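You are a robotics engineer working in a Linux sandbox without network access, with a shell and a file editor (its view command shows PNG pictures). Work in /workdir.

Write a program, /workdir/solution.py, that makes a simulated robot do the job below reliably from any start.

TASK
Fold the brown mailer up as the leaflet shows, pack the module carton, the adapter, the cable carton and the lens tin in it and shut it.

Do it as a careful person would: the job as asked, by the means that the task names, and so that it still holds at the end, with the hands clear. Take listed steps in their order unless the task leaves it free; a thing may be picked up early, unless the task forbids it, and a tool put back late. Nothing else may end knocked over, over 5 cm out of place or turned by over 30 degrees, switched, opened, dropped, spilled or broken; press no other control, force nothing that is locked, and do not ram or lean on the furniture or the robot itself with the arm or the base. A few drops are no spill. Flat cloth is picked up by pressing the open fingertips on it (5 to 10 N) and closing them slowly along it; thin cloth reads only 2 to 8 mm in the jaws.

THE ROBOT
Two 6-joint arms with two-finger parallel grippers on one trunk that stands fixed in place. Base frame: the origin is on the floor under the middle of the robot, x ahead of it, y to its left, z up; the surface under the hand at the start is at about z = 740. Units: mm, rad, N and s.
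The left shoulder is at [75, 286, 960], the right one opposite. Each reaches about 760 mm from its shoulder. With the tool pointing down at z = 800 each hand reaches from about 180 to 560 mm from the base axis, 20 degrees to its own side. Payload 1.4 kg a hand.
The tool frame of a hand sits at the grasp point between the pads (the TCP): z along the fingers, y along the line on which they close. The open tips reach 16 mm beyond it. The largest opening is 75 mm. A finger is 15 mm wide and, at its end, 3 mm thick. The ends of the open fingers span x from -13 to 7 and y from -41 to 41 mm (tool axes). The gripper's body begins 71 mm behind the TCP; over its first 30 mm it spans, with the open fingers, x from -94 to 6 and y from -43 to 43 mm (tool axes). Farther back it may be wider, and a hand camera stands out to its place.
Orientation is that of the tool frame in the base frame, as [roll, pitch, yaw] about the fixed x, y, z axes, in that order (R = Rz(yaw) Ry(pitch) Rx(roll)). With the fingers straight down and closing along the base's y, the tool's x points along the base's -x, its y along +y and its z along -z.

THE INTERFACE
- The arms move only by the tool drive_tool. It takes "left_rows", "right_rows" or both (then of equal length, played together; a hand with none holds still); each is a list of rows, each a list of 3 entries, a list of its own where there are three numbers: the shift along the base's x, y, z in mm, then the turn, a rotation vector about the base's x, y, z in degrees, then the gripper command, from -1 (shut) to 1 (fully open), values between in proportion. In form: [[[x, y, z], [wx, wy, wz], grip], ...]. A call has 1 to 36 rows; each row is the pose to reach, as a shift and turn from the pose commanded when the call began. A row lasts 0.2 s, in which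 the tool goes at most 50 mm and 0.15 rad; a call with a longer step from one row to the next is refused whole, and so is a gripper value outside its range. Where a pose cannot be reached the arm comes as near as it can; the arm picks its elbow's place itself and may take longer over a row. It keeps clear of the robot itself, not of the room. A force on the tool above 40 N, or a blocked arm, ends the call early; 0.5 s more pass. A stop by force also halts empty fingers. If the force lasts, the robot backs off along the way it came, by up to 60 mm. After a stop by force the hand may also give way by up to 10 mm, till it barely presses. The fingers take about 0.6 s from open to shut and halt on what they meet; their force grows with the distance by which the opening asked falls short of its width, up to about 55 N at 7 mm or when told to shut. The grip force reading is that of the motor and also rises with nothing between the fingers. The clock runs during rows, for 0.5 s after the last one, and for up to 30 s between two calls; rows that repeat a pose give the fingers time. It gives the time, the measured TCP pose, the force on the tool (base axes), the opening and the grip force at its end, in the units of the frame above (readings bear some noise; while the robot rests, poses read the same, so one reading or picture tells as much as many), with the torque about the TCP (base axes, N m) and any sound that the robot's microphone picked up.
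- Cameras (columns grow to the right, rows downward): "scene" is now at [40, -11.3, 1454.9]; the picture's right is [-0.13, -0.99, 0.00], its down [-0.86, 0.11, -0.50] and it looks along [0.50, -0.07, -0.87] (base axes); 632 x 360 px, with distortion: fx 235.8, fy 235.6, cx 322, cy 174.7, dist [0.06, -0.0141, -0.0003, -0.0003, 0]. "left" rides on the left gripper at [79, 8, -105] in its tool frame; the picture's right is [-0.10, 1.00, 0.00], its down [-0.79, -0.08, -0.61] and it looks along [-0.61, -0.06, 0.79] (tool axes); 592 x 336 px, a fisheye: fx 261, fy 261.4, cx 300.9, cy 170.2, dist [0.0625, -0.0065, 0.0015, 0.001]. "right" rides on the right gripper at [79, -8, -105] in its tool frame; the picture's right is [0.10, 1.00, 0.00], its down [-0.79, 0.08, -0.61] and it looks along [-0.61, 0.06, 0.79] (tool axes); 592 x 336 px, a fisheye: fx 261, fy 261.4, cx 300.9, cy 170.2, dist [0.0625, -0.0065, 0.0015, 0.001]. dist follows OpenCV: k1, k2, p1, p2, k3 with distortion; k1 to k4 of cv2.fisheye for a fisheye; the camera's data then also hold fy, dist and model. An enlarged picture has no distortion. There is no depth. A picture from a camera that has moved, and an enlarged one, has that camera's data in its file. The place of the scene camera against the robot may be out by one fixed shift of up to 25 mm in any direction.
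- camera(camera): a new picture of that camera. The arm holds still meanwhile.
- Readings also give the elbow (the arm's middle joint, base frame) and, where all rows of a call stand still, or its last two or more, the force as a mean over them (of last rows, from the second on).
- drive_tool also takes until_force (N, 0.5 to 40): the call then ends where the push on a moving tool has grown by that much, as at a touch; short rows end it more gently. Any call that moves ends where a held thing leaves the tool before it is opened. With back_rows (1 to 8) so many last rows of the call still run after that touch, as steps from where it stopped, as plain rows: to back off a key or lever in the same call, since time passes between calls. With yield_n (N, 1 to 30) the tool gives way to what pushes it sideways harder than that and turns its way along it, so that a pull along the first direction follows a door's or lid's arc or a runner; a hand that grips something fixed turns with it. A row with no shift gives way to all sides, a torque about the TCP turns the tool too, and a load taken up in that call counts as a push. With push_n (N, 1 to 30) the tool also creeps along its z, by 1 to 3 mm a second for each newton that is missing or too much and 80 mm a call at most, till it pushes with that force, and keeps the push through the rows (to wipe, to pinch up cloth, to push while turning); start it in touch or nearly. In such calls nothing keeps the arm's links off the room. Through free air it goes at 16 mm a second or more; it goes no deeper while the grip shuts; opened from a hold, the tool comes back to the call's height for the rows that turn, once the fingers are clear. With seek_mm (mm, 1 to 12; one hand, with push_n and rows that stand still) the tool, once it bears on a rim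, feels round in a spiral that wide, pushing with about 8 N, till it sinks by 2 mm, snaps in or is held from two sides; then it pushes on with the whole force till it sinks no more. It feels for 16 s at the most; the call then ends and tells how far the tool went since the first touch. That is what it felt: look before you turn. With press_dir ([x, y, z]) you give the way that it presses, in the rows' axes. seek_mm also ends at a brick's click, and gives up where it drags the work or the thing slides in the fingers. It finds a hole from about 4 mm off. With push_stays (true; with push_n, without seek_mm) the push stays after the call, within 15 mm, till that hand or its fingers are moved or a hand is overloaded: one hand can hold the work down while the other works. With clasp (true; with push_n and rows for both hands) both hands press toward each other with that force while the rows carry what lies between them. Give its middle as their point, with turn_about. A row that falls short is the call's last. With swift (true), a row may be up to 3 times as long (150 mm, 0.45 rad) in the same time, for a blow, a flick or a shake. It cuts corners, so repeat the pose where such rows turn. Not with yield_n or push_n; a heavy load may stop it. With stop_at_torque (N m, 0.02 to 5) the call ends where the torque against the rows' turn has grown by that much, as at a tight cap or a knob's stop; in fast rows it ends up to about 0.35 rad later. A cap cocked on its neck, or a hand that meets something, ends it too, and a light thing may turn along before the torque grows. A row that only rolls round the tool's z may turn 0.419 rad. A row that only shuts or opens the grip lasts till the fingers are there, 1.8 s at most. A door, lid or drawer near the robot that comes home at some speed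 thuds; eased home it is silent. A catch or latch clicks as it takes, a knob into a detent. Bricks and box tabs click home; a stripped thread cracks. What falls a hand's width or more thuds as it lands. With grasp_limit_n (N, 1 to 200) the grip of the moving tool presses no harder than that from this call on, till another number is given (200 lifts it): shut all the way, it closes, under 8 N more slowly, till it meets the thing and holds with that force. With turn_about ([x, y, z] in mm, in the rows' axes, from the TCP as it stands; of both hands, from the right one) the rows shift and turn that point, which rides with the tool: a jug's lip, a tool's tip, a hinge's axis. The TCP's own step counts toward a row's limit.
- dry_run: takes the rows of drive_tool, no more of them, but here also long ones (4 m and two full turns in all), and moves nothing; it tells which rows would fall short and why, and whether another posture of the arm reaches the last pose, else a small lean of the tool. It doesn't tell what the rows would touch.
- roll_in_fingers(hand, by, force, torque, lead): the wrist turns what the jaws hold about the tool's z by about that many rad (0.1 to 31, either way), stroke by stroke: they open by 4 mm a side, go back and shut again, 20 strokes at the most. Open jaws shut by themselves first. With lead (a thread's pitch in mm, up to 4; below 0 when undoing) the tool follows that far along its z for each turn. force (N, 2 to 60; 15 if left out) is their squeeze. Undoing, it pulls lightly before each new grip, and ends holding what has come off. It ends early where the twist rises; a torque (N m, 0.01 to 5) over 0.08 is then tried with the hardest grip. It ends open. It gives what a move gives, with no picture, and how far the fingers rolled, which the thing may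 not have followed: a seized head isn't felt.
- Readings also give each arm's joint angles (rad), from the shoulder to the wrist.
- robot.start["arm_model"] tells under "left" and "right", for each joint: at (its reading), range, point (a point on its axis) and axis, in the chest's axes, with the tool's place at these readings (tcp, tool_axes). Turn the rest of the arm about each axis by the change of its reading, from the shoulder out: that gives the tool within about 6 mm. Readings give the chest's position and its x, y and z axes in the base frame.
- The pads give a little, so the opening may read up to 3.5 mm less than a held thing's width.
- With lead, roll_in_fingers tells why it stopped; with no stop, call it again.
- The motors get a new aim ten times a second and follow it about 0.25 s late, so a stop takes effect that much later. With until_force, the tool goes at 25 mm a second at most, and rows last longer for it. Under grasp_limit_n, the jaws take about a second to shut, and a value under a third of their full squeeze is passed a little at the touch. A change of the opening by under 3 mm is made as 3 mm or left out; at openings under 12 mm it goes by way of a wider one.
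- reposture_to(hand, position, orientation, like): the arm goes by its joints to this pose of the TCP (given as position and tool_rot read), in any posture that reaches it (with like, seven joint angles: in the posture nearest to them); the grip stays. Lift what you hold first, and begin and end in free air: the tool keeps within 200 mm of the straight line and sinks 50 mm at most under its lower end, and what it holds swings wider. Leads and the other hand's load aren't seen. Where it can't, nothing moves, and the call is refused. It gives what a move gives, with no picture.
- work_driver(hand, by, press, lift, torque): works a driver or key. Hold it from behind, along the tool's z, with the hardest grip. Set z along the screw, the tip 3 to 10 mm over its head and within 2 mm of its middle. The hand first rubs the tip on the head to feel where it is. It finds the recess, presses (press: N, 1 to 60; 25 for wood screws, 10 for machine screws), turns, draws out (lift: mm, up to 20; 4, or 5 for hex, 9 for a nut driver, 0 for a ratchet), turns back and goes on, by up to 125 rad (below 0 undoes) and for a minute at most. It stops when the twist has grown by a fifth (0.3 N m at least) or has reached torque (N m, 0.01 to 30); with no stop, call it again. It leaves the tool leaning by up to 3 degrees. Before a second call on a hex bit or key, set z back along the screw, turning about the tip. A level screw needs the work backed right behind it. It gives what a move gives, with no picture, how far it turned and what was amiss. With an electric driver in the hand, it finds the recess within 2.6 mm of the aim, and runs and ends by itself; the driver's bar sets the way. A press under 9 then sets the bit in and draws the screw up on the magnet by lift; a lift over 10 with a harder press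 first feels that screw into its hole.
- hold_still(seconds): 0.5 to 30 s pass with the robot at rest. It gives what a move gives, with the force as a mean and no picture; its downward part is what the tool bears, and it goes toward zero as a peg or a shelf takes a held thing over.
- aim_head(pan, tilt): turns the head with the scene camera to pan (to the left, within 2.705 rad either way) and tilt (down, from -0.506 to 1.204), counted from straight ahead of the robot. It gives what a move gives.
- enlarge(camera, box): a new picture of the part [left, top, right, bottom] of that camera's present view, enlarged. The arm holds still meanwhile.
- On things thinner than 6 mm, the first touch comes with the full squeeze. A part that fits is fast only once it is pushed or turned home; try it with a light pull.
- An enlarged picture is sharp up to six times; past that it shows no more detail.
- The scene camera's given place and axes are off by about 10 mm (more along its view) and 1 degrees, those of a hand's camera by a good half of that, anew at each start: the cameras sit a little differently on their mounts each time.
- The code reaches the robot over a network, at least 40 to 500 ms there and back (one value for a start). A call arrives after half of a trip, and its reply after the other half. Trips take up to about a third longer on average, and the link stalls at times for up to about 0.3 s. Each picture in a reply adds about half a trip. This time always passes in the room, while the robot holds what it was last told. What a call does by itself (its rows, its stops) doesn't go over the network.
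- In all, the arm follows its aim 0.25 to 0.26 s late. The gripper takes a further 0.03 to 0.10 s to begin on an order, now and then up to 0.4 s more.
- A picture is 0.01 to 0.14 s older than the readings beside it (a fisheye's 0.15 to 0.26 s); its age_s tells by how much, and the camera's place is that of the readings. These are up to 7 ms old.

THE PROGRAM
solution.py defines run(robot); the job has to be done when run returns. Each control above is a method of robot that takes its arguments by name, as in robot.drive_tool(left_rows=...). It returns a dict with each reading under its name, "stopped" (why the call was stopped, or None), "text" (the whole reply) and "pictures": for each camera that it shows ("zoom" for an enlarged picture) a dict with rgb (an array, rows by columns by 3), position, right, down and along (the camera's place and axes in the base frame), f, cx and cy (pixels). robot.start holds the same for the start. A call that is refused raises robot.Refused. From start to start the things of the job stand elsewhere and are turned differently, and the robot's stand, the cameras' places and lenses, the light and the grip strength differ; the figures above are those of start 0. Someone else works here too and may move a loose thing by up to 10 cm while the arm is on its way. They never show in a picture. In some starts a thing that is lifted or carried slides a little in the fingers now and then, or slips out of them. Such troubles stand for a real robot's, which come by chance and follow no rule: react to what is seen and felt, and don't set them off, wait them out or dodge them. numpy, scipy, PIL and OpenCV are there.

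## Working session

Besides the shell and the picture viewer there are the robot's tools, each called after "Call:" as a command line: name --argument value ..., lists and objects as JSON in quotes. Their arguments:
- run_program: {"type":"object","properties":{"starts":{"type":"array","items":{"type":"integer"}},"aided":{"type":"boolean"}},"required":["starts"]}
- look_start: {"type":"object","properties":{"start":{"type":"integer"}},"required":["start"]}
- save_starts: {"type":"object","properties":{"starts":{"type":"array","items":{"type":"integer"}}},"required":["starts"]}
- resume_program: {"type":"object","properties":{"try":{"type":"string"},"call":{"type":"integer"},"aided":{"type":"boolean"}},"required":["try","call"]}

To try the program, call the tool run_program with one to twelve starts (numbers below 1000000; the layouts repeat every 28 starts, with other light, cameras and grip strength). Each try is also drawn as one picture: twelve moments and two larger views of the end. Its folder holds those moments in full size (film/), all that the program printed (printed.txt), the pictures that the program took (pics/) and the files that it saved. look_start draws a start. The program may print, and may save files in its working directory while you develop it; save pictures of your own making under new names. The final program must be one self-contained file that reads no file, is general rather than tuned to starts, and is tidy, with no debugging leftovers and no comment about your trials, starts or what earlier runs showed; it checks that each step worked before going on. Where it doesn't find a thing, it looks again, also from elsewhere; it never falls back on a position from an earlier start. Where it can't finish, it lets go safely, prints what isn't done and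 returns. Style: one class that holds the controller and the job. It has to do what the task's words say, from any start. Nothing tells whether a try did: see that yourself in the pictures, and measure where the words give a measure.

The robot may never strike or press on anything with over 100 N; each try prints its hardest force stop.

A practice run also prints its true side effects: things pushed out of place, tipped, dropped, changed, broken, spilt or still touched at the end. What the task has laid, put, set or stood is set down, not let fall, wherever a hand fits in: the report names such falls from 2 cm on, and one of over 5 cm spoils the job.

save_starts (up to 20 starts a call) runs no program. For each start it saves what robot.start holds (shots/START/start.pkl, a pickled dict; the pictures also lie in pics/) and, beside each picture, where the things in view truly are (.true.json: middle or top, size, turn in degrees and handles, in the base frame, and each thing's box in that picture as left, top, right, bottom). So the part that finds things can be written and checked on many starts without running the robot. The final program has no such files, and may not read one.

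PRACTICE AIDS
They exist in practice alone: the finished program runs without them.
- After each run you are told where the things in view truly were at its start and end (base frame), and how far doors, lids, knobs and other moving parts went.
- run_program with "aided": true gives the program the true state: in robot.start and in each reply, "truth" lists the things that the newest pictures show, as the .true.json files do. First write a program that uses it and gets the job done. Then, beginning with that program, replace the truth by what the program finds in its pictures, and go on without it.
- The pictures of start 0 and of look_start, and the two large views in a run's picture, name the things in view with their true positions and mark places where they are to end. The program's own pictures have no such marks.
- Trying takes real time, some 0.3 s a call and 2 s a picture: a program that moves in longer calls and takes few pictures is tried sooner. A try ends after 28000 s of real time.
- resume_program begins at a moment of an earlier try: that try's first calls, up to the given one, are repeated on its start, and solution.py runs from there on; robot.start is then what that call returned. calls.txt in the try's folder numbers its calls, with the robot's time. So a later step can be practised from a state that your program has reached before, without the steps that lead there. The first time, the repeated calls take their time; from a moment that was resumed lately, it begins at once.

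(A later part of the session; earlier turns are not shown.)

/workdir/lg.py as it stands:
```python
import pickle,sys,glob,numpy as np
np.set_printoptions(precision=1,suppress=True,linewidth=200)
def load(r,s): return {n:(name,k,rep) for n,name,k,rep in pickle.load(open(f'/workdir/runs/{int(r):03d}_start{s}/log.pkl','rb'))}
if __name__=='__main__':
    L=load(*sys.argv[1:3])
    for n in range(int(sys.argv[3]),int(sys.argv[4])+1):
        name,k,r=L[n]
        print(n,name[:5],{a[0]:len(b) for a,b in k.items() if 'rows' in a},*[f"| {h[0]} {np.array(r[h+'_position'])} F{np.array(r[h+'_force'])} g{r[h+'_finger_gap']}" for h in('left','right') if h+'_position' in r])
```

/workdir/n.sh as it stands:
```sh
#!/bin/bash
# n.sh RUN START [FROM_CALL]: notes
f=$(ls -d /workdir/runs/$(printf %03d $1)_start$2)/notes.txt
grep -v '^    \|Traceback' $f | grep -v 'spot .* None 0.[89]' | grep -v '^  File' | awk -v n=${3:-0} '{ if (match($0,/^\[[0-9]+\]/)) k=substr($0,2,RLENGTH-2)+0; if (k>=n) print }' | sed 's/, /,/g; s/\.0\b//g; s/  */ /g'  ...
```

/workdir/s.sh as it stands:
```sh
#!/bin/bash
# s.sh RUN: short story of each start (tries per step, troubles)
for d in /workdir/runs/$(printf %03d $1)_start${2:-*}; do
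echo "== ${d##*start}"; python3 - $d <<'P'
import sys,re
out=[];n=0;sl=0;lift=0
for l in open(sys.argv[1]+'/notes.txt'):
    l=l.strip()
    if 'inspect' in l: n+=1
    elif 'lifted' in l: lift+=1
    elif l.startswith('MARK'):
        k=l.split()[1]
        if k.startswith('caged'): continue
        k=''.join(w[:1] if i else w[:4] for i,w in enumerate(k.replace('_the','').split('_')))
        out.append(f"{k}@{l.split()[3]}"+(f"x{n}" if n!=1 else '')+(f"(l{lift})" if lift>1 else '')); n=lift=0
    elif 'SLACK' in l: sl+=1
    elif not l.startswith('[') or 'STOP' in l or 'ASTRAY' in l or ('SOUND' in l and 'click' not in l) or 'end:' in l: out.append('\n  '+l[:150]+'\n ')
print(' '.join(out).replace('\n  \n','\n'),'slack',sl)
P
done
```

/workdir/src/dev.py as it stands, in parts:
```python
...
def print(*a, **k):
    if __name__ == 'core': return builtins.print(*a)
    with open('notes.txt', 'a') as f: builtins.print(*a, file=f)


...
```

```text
truly, at the start (base frame, mm): brown mailer middle [472.0, -78.0, 741.0], turned -90.0 degrees; module carton middle [427.0, 249.0, 752.0], turned -25.0 degrees; brown mailer inside top [476.0, -78.0, 743.0], turned -90.0 degrees; adapter middle [521.0, 197.0, 749.0], turned 169.0 degrees; cable carton middle [583.0, -457.0, 748.0], turned 169.0 degrees; lens tin middle [603.0, -331.0, 750.0], turned -129.0 degrees; brown mailer left front ear middle [388.0, 42.0, 741.0], turned to -0.0 degrees (shut 90.0, open 0.0); brown mailer front wall middle [387.0, -78.0, 741.0], turned to 0.0 degrees (shut 90.0, open 0.0); brown mailer left outer wall middle [472.0, 50.0, 741.0], turned to -0.0 degrees (shut 90.0, open 0.0); brown mailer left wall top middle [472.0, 82.0, 741.0], turned to 0.0 degrees (shut 90.0, open 0.0); brown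 mailer left inner wall middle [471.0, 114.0, 741.0], turned to 0.0 degrees (shut 90.0, open 0.0); brown mailer right front ear middle [388.0, -198.0, 741.0], turned to -0.0 degrees (shut 90.0, open 0.0); brown mailer left back ear middle [556.0, 43.0, 741.0], turned to 0.0 degrees (shut 90.0, open 0.0); brown mailer back wall middle [558.0, -77.0, 741.0], turned to -0.0 degrees (shut 90.0, open 0.0); brown mailer right outer wall middle [473.0, -205.0, 741.0], turned to -0.0 degrees (shut 90.0, open 0.0); brown mailer right inner wall middle [473.0, -269.0, 741.0], turned to 0.0 degrees (shut 90.0, open 0.0)
truly, at the end (base frame, mm): brown mailer middle [426.0, -8.0, 741.0], turned -86.0 degrees; adapter middle [402.0, 21.0, 752.0], turned 3.0 degrees; power lead middle [455.0, 407.0, 742.0]; power lead middle [455.0, 502.0, 742.0]; brown mailer right wall top middle [433.0, -103.0, 800.0], turned to 82.1 degrees (shut 90.0, open 0.0); power plug middle [569.0, 383.0, 746.0], turned -90.0 degrees; power plug middle [569.0, 432.0, 746.0], turned -90.0 degrees; power plug middle [569.0, 478.0, 746.0], turned -90.0 degrees; brown mailer left wall top middle [420.0, 87.0, 799.0], turned to 91.1 degrees (shut 90.0, open 0.0); brown mailer right outer wall middle [433.0, -106.0, 771.0], turned to 89.6 degrees (shut 90.0, open 0.0); brown mailer right inner wall middle [432.0, -99.0, 772.0], turned to 97.1 degrees (shut 90.0, open 0.0); brown mailer right lid wing middle [433.0, -93.0, 776.0], turned to 94.1 degrees (shut 90.0, open 0.0); brown mailer left outer wall middle [419.0, 91.0, 771.0], turned to 89.6 degrees (shut 90.0, open 0.0); power plug middle [569.0, 527.0, 746.0], turned -90.0 degrees; brown mailer left inner wall middle [420.0, 84.0, 771.0], turned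 to 89.3 degrees (shut 90.0, open 0.0); brown mailer left lid wing middle [421.0, 78.0, 776.0], turned to 93.5 degrees (shut 90.0, open 0.0)
truly, parts that move: brown mailer left front ear turns from 90 (shut) to 0 (open) degrees: -0 at the start, -16.3 to 148.5 on the way, 89.5 at the end; brown mailer front wall turns from 90 (shut) to 0 (open) degrees: 0 at the start, 0 to 142.2 on the way, 89.5 at the end; brown mailer left outer wall turns from 90 (shut) to 0 (open) degrees: -0 at the start, -0 to 90.5 on the way, 89.6 at the end; brown mailer left wall top turns from 90 (shut) to 0 (open) degrees: 0 at the start, 0 to 118.9 on the way, 91.1 at the end; brown mailer left inner wall turns from 90 (shut) to 0 (open) degrees: 0 at the start, -1 to 109.8 on the way, 89.3 at the end; brown mailer right front ear turns from 90 (shut) to 0 (open) degrees: -0 at the start, -16.3 to 149.2 on the way, 89.5 at the end; brown mailer left back ear turns from 90 (shut) to 0 (open) degrees: 0 at the start, -28.3 to 156.3 on the way, 89.5 at the end; brown mailer back wall turns from 90 (shut) to 0 (open) degrees: -0 at the start, -0 to 148.4 on the way, 90.9 at the end
real time 1108 cpu 128

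start 8: the program ran to its end; ended at 645 s after 292 calls; force stops 0; side effects: sample box is still touched; sample box right inner is still touched; picture: runs/072_start8/film.png
truly, at the start (base frame, mm): brown mailer middle [427.0, -63.0, 741.0], turned -66.0 degrees; module carton middle [479.0, 312.0, 752.0], turned -51.0 degrees; brown mailer inside top [431.0, -62.0, 743.0], turned -66.0 degrees; adapter middle [631.0, 172.0, 749.0], turned -152.0 degrees; cable carton middle [369.0, -303.0, 748.0], turned -142.0 degrees; lens tin middle [554.0, -407.0, 750.0], turned 12.0 degrees; brown mailer left inner wall middle [348.0, 111.0, 741.0], turned to 0.0 degrees (shut 90.0, open 0.0); brown mailer left wall top middle [362.0, 82.0, 741.0], turned to 0.0 degrees (shut 90.0, open 0.0); brown mailer right front ear middle [400.0, -207.0, 741.0], turned to -0.0 degrees (shut 90.0, open 0.0); brown mailer left outer wall middle [375.0, 53.0, 741.0], turned to -0.0 degrees (shut 90.0, open 0.0); brown mailer left front ear middle [301.0, 11.0, 741.0], turned to -0.0 degrees (shut 90.0, open 0.0); brown mailer front wall middle [350.0, -98.0, 741.0], turned to 0.0 degrees (shut 90.0, open 0.0); brown mailer left back ear middle [455.0, 81.0, 741.0], turned to 0.0 degrees (shut 90.0, open 0.0); brown mailer right outer wall middle [480.0, -180.0, 741.0], turned to -0.0 degrees (shut 90.0, open 0.0); brown mailer right wall top middle [493.0, -209.0, 741.0], turned to 0.0 degrees (shut 90.0, open 0.0); brown mailer right inner wall middle [506.0, -238.0, 741.0], turned to 0.0 degrees (shut 90.0, open 0.0)
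truly, at the end (base frame, mm): brown mailer middle [375.0, 18.0, 741.0], turned -89.0 degrees; module carton middle [479.0, 312.0, 752.0], turned -51.0 degrees; brown mailer inside top [379.0, 18.0, 743.0], turned -89.0 degrees; adapter middle [563.0, 229.0, 749.0], turned 172.0 degrees; cable carton middle [369.0, -303.0, 748.0], turned -142.0 degrees; lens tin middle [554.0, -407.0, 750.0], turned 12.0 degrees; brown mailer right front ear middle [345.0, -78.0, 770.0], turned to 89.4 degrees (shut 90.0, open 0.0); brown mailer right inner wall middle [377.0, -67.0, 773.0], turned to 81.2 degrees (shut 90.0, open 0.0); brown mailer right outer wall middle [377.0, -81.0, 771.0], turned to 88.8 degrees (shut 90.0, open 0.0); brown mailer front wall middle [318.0, 17.0, 770.0], turned to 88.2 degrees (shut 90.0, open 0.0); brown mailer right wall top middle [377.0, -78.0, 800.0], turned to 84.6 degrees (shut 90.0, open 0.0); brown mailer right back ear middle [410.0, -76.0, 770.0], turned to 89.4 degrees (shut 90.0, open 0.0); brown mailer back wall middle [432.0, 19.0, 771.0], turned to 88.3 degrees (shut 90.0, open 0.0); brown mailer left inner wall middle [373.0, 109.0, 772.0], turned to 97.4 degrees (shut 90.0, open 0.0); brown mailer left front ear middle [340.0, 112.0, 770.0], turned to 89.5 degrees (shut 90.0, open 0.0); brown mailer left outer wall middle [373.0, 116.0, 771.0], turned to 89.6 degrees (shut 90.0, open 0.0)
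truly, parts that move: brown mailer left inner wall turns from 90 (shut) to 0 (open) degrees: 0 at the start, -0.8 to 108.9 on the way, 97.4 at the end; brown mailer left wall top turns from 90 (shut) to 0 (open) degrees: 0 at the start, 0 to 111.1 on the way, 81.8 at the end; brown mailer right front ear turns from 90 (shut) to 0 (open) degrees: -0 at the start, -17.6 to 148 on the way, 89.4 at the end; brown mailer left outer wall turns from 90 (shut) to 0 (open) degrees: -0 at the start, -0 to 90.5 on the way, 89.6 at the end; brown mailer left front ear turns from 90 (shut) to 0 (open) degrees: -0 at the start, -17.6 to 147.8 on the way, 89.5 at the end; brown mailer front wall turns from 90 (shut) to 0 (open) degrees: 0 at the start, -0.1 to 142.6 on the way, 88.2 at the end; brown mailer left back ear turns from 90 (shut) to 0 (open) degrees: 0 at the start, -27.9 to 155.1 on the way, 89.5 at the end; brown mailer right outer wall turns from 90 (shut) to 0 (open) degrees: -0 at the start, -0 to 90.4 on the way, 88.8 at the end
292 do_job guarded <run_path>.Trouble: the hands are not free to move
real time 568 cpu 42

start 9: the program ran to its end; ended at 1007 s after 515 calls; force stops 0; side effects: none; picture: runs/072_start9/film.png
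truly, at the start (base frame, mm): brown mailer middle [463.0, 132.0, 741.0], turned -103.0 degrees; module carton middle [468.0, 423.0, 752.0], turned -69.0 degrees; brown mailer inside top [467.0, 131.0, 743.0], turned -103.0 degrees; adapter middle [640.0, 329.0, 749.0], turned -134.0 degrees; cable carton middle [614.0, -194.0, 748.0], turned -68.0 degrees; lens tin middle [389.0, -272.0, 750.0], turned 19.0 degrees; brown mailer front wall middle [380.0, 151.0, 741.0], turned to 0.0 degrees (shut 90.0, open 0.0); brown mailer left front ear middle [407.0, 267.0, 741.0], turned to -0.0 degrees (shut 90.0, open 0.0); brown mailer left outer wall middle [491.0, 256.0, 741.0], turned to -0.0 degrees (shut 90.0, open 0.0); brown mailer right front ear middle [355.0, 34.0, 741.0], turned to -0.0 degrees (shut 90.0, open 0.0); brown mailer left wall top middle [498.0, 288.0, 741.0], turned to 0.0 degrees (shut 90.0, open 0.0); brown mailer left inner wall middle [505.0, 319.0, 741.0], turned to 0.0 degrees (shut 90.0, open 0.0); brown mailer right outer wall middle [435.0, 8.0, 741.0], turned to -0.0 degrees (shut 90.0, open 0.0); brown mailer right inner wall middle [421.0, -55.0, 741.0], turned to 0.0 degrees (shut 90.0, open 0.0); brown mailer right wall top middle [428.0, -24.0, 741.0], turned to 0.0 degrees (shut 90.0, open 0.0); brown mailer back wall middle [547.0, 113.0, 741.0], turned to -0.0 degrees (shut 90.0, open 0.0)
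truly, at the end (base frame, mm): brown mailer middle [426.0, 3.0, 741.0], turned -91.0 degrees; module carton middle [453.0, 39.0, 755.0], turned 179.0 degrees; brown mailer inside top [430.0, 3.0, 743.0], turned -91.0 degrees; adapter middle [405.0, 34.0, 752.0], turned 179.0 degrees; power lead middle [455.0, 557.0, 742.0]; brown mailer right wall top middle [423.0, -92.0, 800.0], turned to 82.8 degrees (shut 90.0, open 0.0); power lead middle [455.0, 652.0, 742.0]; brown mailer left wall top middle [428.0, 98.0, 799.0], turned to 93.1 degrees (shut 90.0, open 0.0); brown mailer right outer wall middle [423.0, -95.0, 771.0], turned to 89.6 degrees (shut 90.0, open 0.0); brown mailer left outer wall middle [428.0, 101.0, 771.0], turned to 89.6 degrees (shut 90.0, open 0.0); brown mailer right inner wall middle [423.0, -88.0, 772.0], turned to 96.5 degrees (shut 90.0, open 0.0); brown mailer left inner wall middle [428.0, 95.0, 771.0], turned to 87.3 degrees (shut 90.0, open 0.0); brown mailer right lid wing middle [424.0, -81.0, 776.0], turned to 96.7 degrees (shut 90.0, open 0.0); brown mailer left lid wing middle [429.0, 87.0, 776.0], turned to 96.8 degrees (shut 90.0, open 0.0); power plug middle [569.0, 533.0, 746.0], turned -90.0 degrees; power plug middle [569.0, 582.0, 746.0], turned -90.0 degrees
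truly, parts that move: brown mailer front wall turns from 90 (shut) to 0 (open) degrees: 0 at the start, 0 to 141.9 on the way, 89.6 at the end; brown mailer left front ear turns from 90 (shut) to 0 (open) degrees: -0 at the start, -14.8 to 148.5 on the way, 89.5 at the end; brown mailer left outer wall turns from 90 (shut) to 0 (open) degrees: -0 at the start, -0 to 90.5 on the way, 89.6 at the end; brown mailer right front ear turns from 90 (shut) to 0 (open) degrees: -0 at the start, -14.8 to 147.7 on the way, 89.5 at the end; brown mailer left wall top turns from 90 (shut) to 0 (open) degrees: 0 at the start, 0 to 120.9 on the way, 93.1 at the end; brown mailer left inner wall turns from 90 (shut) to 0 (open) degrees: 0 at the start, 0 to 108.2 on the way, 87.3 at the end; brown mailer right outer wall turns from 90 (shut) to 0 (open) degrees: -0 at the start, -0 to 90.4 on the way, 89.6 at the end; brown mailer right inner wall turns from 90 (shut) to 0 (open) degrees: 0 at the start, 0 to 109.4 on the way, 96.5 at the end
real time 865 cpu 81

start 10: the program ran to its end; ended at 1099 s after 539 calls; force stops 0; side effects: none; picture: runs/072_start10/film.png
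truly, at the start (base frame, mm): brown mailer middle [388.0, -138.0, 741.0], turned -92.0 degrees; module carton middle [289.0, 73.0, 752.0], turned 165.0 degrees; brown mailer inside top [392.0, -138.0, 743.0], turned -92.0 degrees; adapter middle [425.0, 251.0, 749.0], turned 145.0 degrees; cable carton middle [478.0, -383.0, 748.0], turned -80.0 degrees; lens tin middle [605.0, -340.0, 750.0], turned -90.0 degrees; brown mailer left front ear middle [308.0, -15.0, 741.0], turned to -0.0 degrees (shut 90.0, open 0.0); brown mailer right front ear middle [300.0, -255.0, 741.0], turned to -0.0 degrees (shut 90.0, open 0.0); brown mailer left inner wall middle [395.0, 54.0, 741.0], turned to 0.0 degrees (shut 90.0, open 0.0); brown mailer left wall top middle [394.0, 22.0, 741.0], turned to 0.0 degrees (shut 90.0, open 0.0); brown mailer left outer wall middle [393.0, -10.0, 741.0], turned to -0.0 degrees (shut 90.0, open 0.0); brown mailer right outer wall middle [384.0, -265.0, 741.0], turned to -0.0 degrees (shut 90.0, open 0.0); brown mailer right wall top middle [383.0, -298.0, 741.0], turned to 0.0 degrees (shut 90.0, open 0.0); brown mailer right inner wall middle [382.0, -329.0, 741.0], turned to 0.0 degrees (shut 90.0, open 0.0); brown mailer front wall middle [303.0, -135.0, 741.0], turned to 0.0 degrees (shut 90.0, open 0.0); brown mailer right back ear middle [469.0, -260.0, 741.0], turned to 0.0 degrees (shut 90.0, open 0.0)
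truly, at the end (base frame, mm): adapter middle [375.0, 25.0, 752.0], turned 180.0 degrees; lens tin middle [376.0, -42.0, 753.0], turned -89.0 degrees; power lead middle [355.0, 357.0, 742.0]; power lead middle [355.0, 452.0, 742.0]; power plug middle [469.0, 382.0, 746.0], turned -90.0 degrees; power plug middle [469.0, 428.0, 746.0], turned -90.0 degrees; power plug middle [469.0, 333.0, 746.0], turned -90.0 degrees; power plug middle [469.0, 477.0, 746.0], turned -90.0 degrees; power plug middle [469.0, 525.0, 746.0], turned -90.0 degrees; brown mailer right wall top middle [402.0, -100.0, 800.0], turned to 85.4 degrees (shut 90.0, open 0.0); brown mailer left wall top middle [401.0, 91.0, 799.0], turned to 93.2 degrees (shut 90.0, open 0.0); brown mailer right outer wall middle [402.0, -103.0, 771.0], turned to 89.5 degrees (shut 90.0, open 0.0); brown mailer left outer wall middle [401.0, 94.0, 771.0], turned to 89.6 degrees (shut 90.0, open 0.0); brown mailer right inner wall middle [402.0, -96.0, 772.0], turned to 93.9 degrees (shut 90.0, open 0.0); brown mailer right lid wing middle [402.0, -90.0, 776.0], turned to 93.3 degrees (shut 90.0, open 0.0); brown mailer left inner wall middle [401.0, 88.0, 771.0], turned to 87.1 degrees (shut 90.0, open 0.0)
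truly, parts that move: brown mailer left front ear turns from 90 (shut) to 0 (open) degrees: -0 at the start, -15.3 to 148.3 on the way, 89.5 at the end; brown mailer right front ear turns from 90 (shut) to 0 (open) degrees: -0 at the start, -15.3 to 148.5 on the way, 89.5 at the end; brown mailer left inner wall turns from 90 (shut) to 0 (open) degrees: 0 at the start, -2 to 109.4 on the way, 87.1 at the end; brown mailer left wall top turns from 90 (shut) to 0 (open) degrees: 0 at the start, 0 to 114.8 on the way, 93.2 at the end; brown mailer left outer wall turns from 90 (shut) to 0 (open) degrees: -0 at the start, -0 to 90.5 on the way, 89.6 at the end; brown mailer right outer wall turns from 90 (shut) to 0 (open) degrees: -0 at the start, -0 to 90.4 on the way, 89.5 at the end; brown mailer right wall top turns from 90 (shut) to 0 (open) degrees: 0 at the start, 0 to 112.6 on the way, 85.4 at the end; brown mailer right inner wall turns from 90 (shut) to 0 (open) degrees: 0 at the start, -1.4 to 110 on the way, 93.9 at the end
real time 984 cpu 91

start 11: the program ran to its end; ended at 1023 s after 519 calls; force stops 0; side effects: none; picture: runs/072_start11/film.png
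truly, at the start (base frame, mm): brown mailer middle [473.0, -18.0, 741.0], turned -66.0 degrees; module carton middle [517.0, 203.0, 752.0], turned 148.0 degrees; brown mailer inside top [477.0, -16.0, 743.0], turned -66.0 degrees; adapter middle [624.0, 375.0, 749.0], turned -36.0 degrees; cable carton middle [542.0, -405.0, 748.0], turned -18.0 degrees; lens tin middle [715.0, -155.0, 750.0], turned -31.0 degrees; brown mailer front wall middle [395.0, -53.0, 741.0], turned to 0.0 degrees (shut 90.0, open 0.0); brown mailer right front ear middle [445.0, -161.0, 741.0], turned to -0.0 degrees (shut 90.0, open 0.0); brown mailer left front ear middle [347.0, 57.0, 741.0], turned to -0.0 degrees (shut 90.0, open 0.0); brown mailer right outer wall middle [525.0, -134.0, 741.0], turned to -0.0 degrees (shut 90.0, open 0.0); power lead middle [455.0, 457.0, 742.0]; brown mailer right wall top middle [538.0, -163.0, 741.0], turned to 0.0 degrees (shut 90.0, open 0.0); power lead middle [455.0, 552.0, 742.0]; brown mailer right inner wall middle [551.0, -192.0, 741.0], turned to 0.0 degrees (shut 90.0, open 0.0); brown mailer left outer wall middle [421.0, 99.0, 741.0], turned to -0.0 degrees (shut 90.0, open 0.0); brown mailer left wall top middle [408.0, 128.0, 741.0], turned to 0.0 degrees (shut 90.0, open 0.0)
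truly, at the end (base frame, mm): brown mailer middle [427.0, -8.0, 741.0], turned -90.0 degrees; adapter middle [404.0, 23.0, 752.0], turned -2.0 degrees; cable carton middle [454.0, -47.0, 751.0], turned 0.0 degrees; lens tin middle [405.0, -48.0, 753.0], turned -50.0 degrees; power lead middle [455.0, 457.0, 742.0]; power lead middle [455.0, 552.0, 742.0]; brown mailer right wall top middle [427.0, -103.0, 800.0], turned to 83.1 degrees (shut 90.0, open 0.0); brown mailer right outer wall middle [427.0, -106.0, 771.0], turned to 89.6 degrees (shut 90.0, open 0.0); power plug middle [569.0, 433.0, 746.0], turned -90.0 degrees; brown mailer right inner wall middle [427.0, -99.0, 772.0], turned to 96.1 degrees (shut 90.0, open 0.0); brown mailer right lid wing middle [427.0, -93.0, 776.0], turned to 94.9 degrees (shut 90.0, open 0.0); power plug middle [569.0, 482.0, 746.0], turned -90.0 degrees; brown mailer left wall top middle [427.0, 87.0, 800.0], turned to 89.3 degrees (shut 90.0, open 0.0); power plug middle [569.0, 528.0, 746.0], turned -90.0 degrees; brown mailer left outer wall middle [427.0, 91.0, 771.0], turned to 89.5 degrees (shut 90.0, open 0.0); brown mailer left inner wall middle [427.0, 84.0, 771.0], turned to 90.3 degrees (shut 90.0, open 0.0)
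truly, parts that move: brown mailer front wall turns from 90 (shut) to 0 (open) degrees: 0 at the start, 0 to 141.2 on the way, 89.6 at the end; brown mailer right front ear turns from 90 (shut) to 0 (open) degrees: -0 at the start, -13.3 to 147.7 on the way, 89.5 at the end; brown mailer left front ear turns from 90 (shut) to 0 (open) degrees: -0 at the start, -13.3 to 148.1 on the way, 89.5 at the end; brown mailer right outer wall turns from 90 (shut) to 0 (open) degrees: -0 at the start, -0 to 90.4 on the way, 89.6 at the end; brown mailer right wall top turns from 90 (shut) to 0 (open) degrees: 0 at the start, -0.1 to 114.1 on the way, 83.1 at the end; brown mailer right inner wall turns from 90 (shut) to 0 (open) degrees: 0 at the start, -3 to 97.9 on the way, 96.1 at the end; brown mailer left outer wall turns from 90 (shut) to 0 (open) degrees: -0 at the start, -0 to 90.5 on the way, 89.5 at the end; brown mailer left wall top turns from 90 (shut) to 0 (open) degrees: 0 at the start, 0 to 115.2 on the way, 89.3 at the end
real time 853 cpu 74

start 12: the program ran to its end; ended at 1089 s after 508 calls; force stops 0; side effects: sample box front is still touched; picture: runs/072_start12/film.png
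truly, at the start (base frame, mm): brown mailer middle [468.0, -203.0, 741.0], turned -28.0 degrees; module carton middle [370.0, 248.0, 752.0], turned 118.0 degrees; brown mailer inside top [470.0, -199.0, 743.0], turned -28.0 degrees; adapter middle [593.0, 324.0, 749.0], turned 85.0 degrees; cable carton middle [667.0, -380.0, 748.0], turned -92.0 degrees; lens tin middle [345.0, -362.0, 750.0], turned -92.0 degrees; brown mailer left front ear middle [323.0, -222.0, 741.0], turned to -0.0 degrees (shut 90.0, open 0.0); brown mailer left inner wall middle [298.0, -114.0, 741.0], turned to 0.0 degrees (shut 90.0, open 0.0); brown mailer left back ear middle [401.0, -73.0, 741.0], turned to 0.0 degrees (shut 90.0, open 0.0); brown mailer left outer wall middle [355.0, -144.0, 741.0], turned to -0.0 degrees (shut 90.0, open 0.0); brown mailer front wall middle [428.0, -278.0, 741.0], turned to 0.0 degrees (shut 90.0, open 0.0); brown mailer left wall top middle [326.0, -129.0, 741.0], turned to 0.0 degrees (shut 90.0, open 0.0); brown mailer left lid wing middle [451.0, -2.0, 741.0], turned to 0.0 degrees (shut 90.0, open 0.0); brown mailer back wall middle [508.0, -127.0, 741.0], turned to -0.0 degrees (shut 90.0, open 0.0); brown mailer right front ear middle [535.0, -333.0, 741.0], turned to -0.0 degrees (shut 90.0, open 0.0); brown mailer lid middle [547.0, -53.0, 741.0], turned to -0.0 degrees (shut 90.0, open 0.0)
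truly, at the end (base frame, mm): brown mailer middle [358.0, 34.0, 749.0], turned -80.0 degrees; module carton middle [368.0, 62.0, 764.0], turned 9.0 degrees; brown mailer inside top [362.0, 35.0, 751.0], turned -80.0 degrees; adapter middle [312.0, 88.0, 755.0], turned 10.0 degrees; cable carton middle [382.0, -1.0, 761.0], turned 11.0 degrees; lens tin middle [333.0, -40.0, 755.0], turned -91.0 degrees; brown mailer front wall middle [299.0, 24.0, 770.0], turned to 88.7 degrees (shut 90.0, open 0.0); brown mailer right inner wall middle [370.0, -57.0, 779.0], turned to 94.1 degrees (shut 90.0, open 0.0); brown mailer back wall middle [410.0, 43.0, 785.0], turned to 89.8 degrees (shut 90.0, open 0.0); brown mailer right outer wall middle [372.0, -64.0, 778.0], turned to 89.5 degrees (shut 90.0, open 0.0); brown mailer right wall top middle [367.0, -61.0, 807.0], turned to 85.2 degrees (shut 90.0, open 0.0); brown mailer left inner wall middle [339.0, 124.0, 779.0], turned to 94.6 degrees (shut 90.0, open 0.0); brown mailer left outer wall middle [337.0, 131.0, 778.0], turned to 89.6 degrees (shut 90.0, open 0.0); brown mailer left wall top middle [334.0, 127.0, 807.0], turned to 85.7 degrees (shut 90.0, open 0.0); brown mailer lid middle [398.0, 41.0, 868.0], turned to 1.8 degrees (shut 90.0, open 0.0); brown mailer right lid wing middle [393.0, -51.0, 866.0], turned to 80.8 degrees (shut 90.0, open 0.0)
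truly, parts that move: brown mailer left front ear turns from 90 (shut) to 0 (open) degrees: -0 at the start, -12.4 to 148 on the way, 89.5 at the end; brown mailer left inner wall turns from 90 (shut) to 0 (open) degrees: 0 at the start, -1.7 to 109.9 on the way, 94.6 at the end; brown mailer left back ear turns from 90 (shut) to 0 (open) degrees: 0 at the start, -19.3 to 155.6 on the way, 89.5 at the end; brown mailer left outer wall turns from 90 (shut) to 0 (open) degrees: -0 at the start, -0 to 90.5 on the way, 89.6 at the end; brown mailer front wall turns from 90 (shut) to 0 (open) degrees: 0 at the start, -0.1 to 140.8 on the way, 88.7 at the end; brown mailer left wall top turns from 90 (shut) to 0 (open) degrees: 0 at the start, 0 to 112 on the way, 85.7 at the end; brown mailer left lid wing turns from 90 (shut) to 0 (open) degrees: 0 at the start, -1.2 to 165.9 on the way, 76.7 at the end; brown mailer back wall turns from 90 (shut) to 0 (open) degrees: -0 at the start, -0 to 144.8 on the way, 89.8 at the end
508 do_job guarded <run_path>.Trouble: the hands are not free to move
real time 898 cpu 78

start 14: the program ran to its end; ended at 1091 s after 527 calls; force stops 0; side effects: none; picture: runs/072_start14/film.png
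truly, at the start (base frame, mm): brown mailer middle [437.0, 32.0, 741.0], turned -74.0 degrees; module carton middle [524.0, 287.0, 752.0], turned 164.0 degrees; brown mailer inside top [441.0, 33.0, 743.0], turned -74.0 degrees; adapter middle [354.0, 341.0, 749.0], turned 119.0 degrees; cable carton middle [626.0, -132.0, 748.0], turned -116.0 degrees; lens tin middle [447.0, -262.0, 750.0], turned -24.0 degrees; brown mailer right front ear middle [389.0, -106.0, 741.0], turned to -0.0 degrees (shut 90.0, open 0.0); brown mailer left front ear middle [323.0, 124.0, 741.0], turned to -0.0 degrees (shut 90.0, open 0.0); brown mailer front wall middle [355.0, 9.0, 741.0], turned to 0.0 degrees (shut 90.0, open 0.0); brown mailer left wall top middle [393.0, 186.0, 741.0], turned to 0.0 degrees (shut 90.0, open 0.0); brown mailer left outer wall middle [402.0, 155.0, 741.0], turned to -0.0 degrees (shut 90.0, open 0.0); brown mailer left inner wall middle [384.0, 216.0, 741.0], turned to 0.0 degrees (shut 90.0, open 0.0); brown mailer right outer wall middle [472.0, -90.0, 741.0], turned to -0.0 degrees (shut 90.0, open 0.0); brown mailer right wall top middle [481.0, -121.0, 741.0], turned to 0.0 degrees (shut 90.0, open 0.0); brown mailer right inner wall middle [490.0, -152.0, 741.0], turned to 0.0 degrees (shut 90.0, open 0.0); brown mailer left back ear middle [485.0, 171.0, 741.0], turned to 0.0 degrees (shut 90.0, open 0.0)
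truly, at the end (base frame, mm): brown mailer middle [423.0, 0.0, 741.0], turned -91.0 degrees; adapter middle [399.0, 30.0, 752.0], turned 179.0 degrees; power lead middle [405.0, 557.0, 742.0]; power lead middle [405.0, 652.0, 742.0]; power plug middle [519.0, 533.0, 746.0], turned -90.0 degrees; brown mailer right wall top middle [422.0, -96.0, 800.0], turned to 84.3 degrees (shut 90.0, open 0.0); brown mailer left wall top middle [424.0, 95.0, 799.0], turned to 90.7 degrees (shut 90.0, open 0.0); power plug middle [519.0, 582.0, 746.0], turned -90.0 degrees; brown mailer right outer wall middle [422.0, -99.0, 771.0], turned to 89.5 degrees (shut 90.0, open 0.0); brown mailer left outer wall middle [424.0, 98.0, 771.0], turned to 89.6 degrees (shut 90.0, open 0.0); brown mailer right inner wall middle [422.0, -92.0, 772.0], turned to 95.0 degrees (shut 90.0, open 0.0); brown mailer left inner wall middle [424.0, 91.0, 771.0], turned to 89.6 degrees (shut 90.0, open 0.0); brown mailer right lid wing middle [423.0, -86.0, 776.0], turned to 94.4 degrees (shut 90.0, open 0.0); brown mailer left lid wing middle [424.0, 85.0, 776.0], turned to 95.5 degrees (shut 90.0, open 0.0); power plug middle [519.0, 628.0, 746.0], turned -90.0 degrees; power plug middle [519.0, 677.0, 746.0], turned -90.0 degrees
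truly, parts that move: brown mailer right front ear turns from 90 (shut) to 0 (open) degrees: -0 at the start, -14.3 to 148.9 on the way, 89.5 at the end; brown mailer left front ear turns from 90 (shut) to 0 (open) degrees: -0 at the start, -14.3 to 147.1 on the way, 89.5 at the end; brown mailer front wall turns from 90 (shut) to 0 (open) degrees: 0 at the start, 0 to 141.7 on the way, 89.4 at the end; brown mailer left wall top turns from 90 (shut) to 0 (open) degrees: 0 at the start, 0 to 120.7 on the way, 90.7 at the end; brown mailer left outer wall turns from 90 (shut) to 0 (open) degrees: -0 at the start, -0 to 90.5 on the way, 89.6 at the end; brown mailer left inner wall turns from 90 (shut) to 0 (open) degrees: 0 at the start, -0.4 to 110 on the way, 89.6 at the end; brown mailer right outer wall turns from 90 (shut) to 0 (open) degrees: -0 at the start, -0 to 90.4 on the way, 89.5 at the end; brown mailer right wall top turns from 90 (shut) to 0 (open) degrees: 0 at the start, -0.1 to 112.8 on the way, 84.3 at the end
real time 923 cpu 72
```

```bash
cd /workdir && ./s.sh 72 | cut -c1-230 | uniq -c | sed 's/^ *1 //' | grep -v '^ *$' | grep -v 'end:\|is folded\|File \|\^\^' | head -90
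```

```text
== 0
  [132] STOP stopped in row 7 (right hand): the arm was blocked; the commanded pose is now the measured
  pushing the flat mailer: a move was cut short: stopped in row 7 (right hand): the arm was blocked; the commanded pose is now the measured one
  [188] STOP stopped in row 7 (right hand): the arm was blocked; the commanded pose is now the measured
  Given up: a move was cut short: stopped in row 7 (right hand): the arm was blocked; the commanded pose is now the measured one. Not done: bringing it 
  slack 0
== 10
read@167x4 raisfw@204(l2) raisbw@217 foldre@233 foldle@249 rolllw@295 rollrw@343(l2) packmc@374 packa@397 packcc@414 packlt@435 foldlw@449 foldrw@463 
  shutting the lid: the right hand has missed the card
  shutl@537x4 
  slack 0
== 11
read@126 raisfw@159 raisbw@174 foldre@190 foldle@206 rolllw@255(l2) rollrw@303(l3) packmc@332 packa@377x2 packcc@397 packlt@415 foldlw@429 foldrw@443 
  shutting the lid: the lid catches
  shutl@517x4 
  slack 0
== 12
read@125x4 
  raising the front wall: the right hand has missed the card
  raisfw@177x2(l2) raisbw@190 foldre@206 foldle@222 rolllw@273(l2) rollrw@320(l2) packmc@349 packa@372 packcc@430x3 packlt@450 foldlw@464 
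  folding the right wing: a move was cut short: head pan, tilt: [0.002, 1.002]
  [477] ASTRAY left [45.84, -40.92, 53.65]
  sliding the mailer back: the left hand has missed the card
      3   folding the right wing: a move was cut short: head pan, tilt: [0.002, 1.002]
  Given up: the hands are not free to move. Not done: shutting the lid
      3   letting go: a move was cut short: head pan, tilt: [0.002, 1.002]
  Traceback (most recent call last):
  stage()
  self.fold_wings()
  lambda: self.folded(89, f"{hand} wing"))
  self.guarded(what, step)
  raise Trouble("the hands are not free to move")
  <run_path>.Trouble: the hands are not free to move
  During handling of the above exception, another exception occurred:
  Traceback (most recent call last):
  experiment(p)
  p.do_job(); p.wait(10); p.snap(); p.tell('end', [])
  return self.guarded("letting go", self.withdraw)
  raise Trouble("the hands are not free to move")
  <run_path>.Trouble: the hands are not free to move
  slack 0
== 14
read@162x3 
  raising the front wall: the right hand has missed the card
  raisfw@214x2(l2) raisbw@227 foldre@243 foldle@259 rolllw@305 rollrw@350(l2) packmc@379 packa@401 packcc@423 packlt@444 foldlw@458 foldrw@472 shutl@525x2 
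  slack 0
== 2
read@135x4 
  raising the front wall: the right hand has missed the card
  raisfw@187x2(l2) raisbw@200 foldre@216 foldle@232 rolllw@276 rollrw@315 packmc@344 packa@365 packcc@384 packlt@411 foldlw@425 foldrw@439 shutl@482x2 
  slack 0
== 3
     23   pushing the flat mailer: there is no room to fold the mailer
  Given up: the flat mailer cannot be brought to its place. Not done: bringing it into place; folding the tray; packing the things; shutting the lid
  slack 0
== 6
read@143x4 raisfw@176 raisbw@193 foldre@209 foldle@225 rolllw@272 rollrw@312 packmc@340 packa@361 packcc@405x2 packlt@429 foldlw@443 foldrw@457 
  shutting the lid: the right hand has missed the card
      2   shutting the lid: the lid catches
  Given up: shutting the lid did not succeed in 5 tries. Not done: shutting the lid
  slack 0
== 8
read@113x2 raisfw@146 raisbw@162 foldre@178 foldle@194 rolllw@245(l2) 
      3   rolling the right wall: a move was cut short: head pan, tilt: [0.0, 1.002]
  Given up: the hands are not free to move. Not done: folding the tray; packing the things; shutting the lid
      3   letting go: a move was cut short: head pan, tilt: [0.0, 1.002]
  Traceback (most recent call last):
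  stage()
  self.attempt(f"rolling the {hand} wall", lambda: self.roll_wall(hand),
  lambda: hand in self.locked and self.folded(80, f"{hand} outer wall"))
  self.guarded(what, step)
  raise Trouble("the hands are not free to move")
  <run_path>.Trouble: the hands are not free to move
  During handling of the above exception, another exception occurred:
  Traceback (most recent call last):
  experiment(p)
  p.do_job(); p.wait(10); p.snap(); p.tell('end', [])
  return self.guarded("letting go", self.withdraw)
  raise Trouble("the hands are not free to move")
  <run_path>.Trouble: the hands are not free to move
  slack 0
== 9
read@124x3 raisfw@158 raisbw@174 foldre@190 foldle@206 rolllw@252 rollrw@299(l2) packmc@330 packa@377x2 packcc@395 packlt@418 foldlw@432 foldrw@446 
  shutting the lid: the lid catches
  shutl@513x4 
  slack 0
```

```bash
cd /workdir && W=150 ./n.sh 72 8 246 | head -16; cat > tx.py <<'E'
import sys
from lg import load
L=load(*sys.argv[1:3])
for n in map(int,sys.argv[3:]):
    name,k,r=L[n]; print(n,name,{a:len(b) for a,b in k.items() if 'rows' in a},[l[:420] for l in r['text'].split('\n') if not l.startswith(('left_','right_','chest','head','clock','picture')) and 'joints allow' not in l][:3])
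E
python3 - <<'E'
from lg import load
for s in (8,12):
    L=load(72,s); print([n for n,(a,k,r) in L.items() if 'out of reach' in r['text']])
E
python3 tx.py 72 8 287 288; python3 lg.py 72 8 284 290; python3 tx.py 72 12 468 469 470 471 472 473
```

```text
[253] edge: | r at[221,-30,-1] err[-3,0,0] F[8,2,2]
[254] lifted 68 64.3 52.2: lI=98 lT=82 rT=6
[257] edge: | r at[221,-26,-1] err[-3,5,0] F[8,3,1]
[258] lifted 68 64.5 61.2: lI=98 lT=82 rI=16 rT=45
[262] creased: lI=98 lT=82 rI=5 rT=65 rfe=85
[267] carried: lI=97 lT=82 rI=3 rT=54
rolling the right wall: a move was cut short: head pan,tilt: [0,1.002]
rolling the right wall: a move was cut short: head pan,tilt: [0,1.002]
rolling the right wall: a move was cut short: head pan,tilt: [0,1.002]
Given up: the hands are not free to move. Not done: folding the tray; packing the things; shutting the lid
letting go: a move was cut short: head pan,tilt: [0,1.002]
letting go: a move was cut short: head pan,tilt: [0,1.002]
letting go: a move was cut short: head pan,tilt: [0,1.002]
<run_path>.Trouble: the hands are not free to move

During handling of the above exception,another exception occurred:
[277, 280, 283, 286, 289, 292]
[470, 493, 496, 499, 502, 505, 508]
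287 drive_tool {'left_rows': 3} []
288 drive_tool {'left_rows': 3} []
284 drive {'l': 3} | l [353.8  24.8 768.4] F[-1.5  0.5 17.2] g25.5 | r [352.8 -75.4 759.4] F[-0.4 -0.5  3.9] g26.8
285 drive {'l': 3} | l [353.   20.2 770.3] F[-3.1 -1.  18.5] g38.0 | r [352.8 -75.4 759.4] F[-0.7 -1.3  3.7] g26.8
286 drive {'l': 5} | l [353.   20.2 770.3] F[-0.8 -1.2 19.6] g38.0 | r [352.8 -75.4 759.4] F[-1.2 -2.2  3.1] g26.8
287 drive {'l': 3} | l [353.2  20.  770.5] F[-1.7 -1.8 18.3] g38.0 | r [352.8 -75.3 759.4] F[-1.4 -2.1  2.8] g26.8
288 drive {'l': 3} | l [353.4  15.5 773.1] F[-2.2 -1.3 19.3] g49.9 | r [352.9 -75.3 759.4] F[-0.8 -0.9  2.8] g26.8
289 drive {'l': 5} | l [353.3  15.6 773.1] F[-1.7 -2.  16.9] g50.2 | r [352.9 -75.3 759.4] F[-0.9 -1.3  2.3] g26.8
290 drive {'l': 3} | l [353.3  15.6 773.1] F[-0.8 -2.  16.8] g50.2 | r [352.9 -75.3 759.4] F[-1.2 -0.6  3.4] g26.8
468 drive_tool {'right_rows': 13} []
469 drive_tool {'right_rows': 5} []
470 drive_tool {'right_rows': 34} ['right hand out of reach, approached as far as the arm can: row 30 (row 30: the arm would meet the other arm; short by 10.0 mm and 0.087 rad)']
471 drive_tool {'left_rows': 3} []
472 drive_tool {'left_rows': 3} []
473 drive_tool {'left_rows': 5} []
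```

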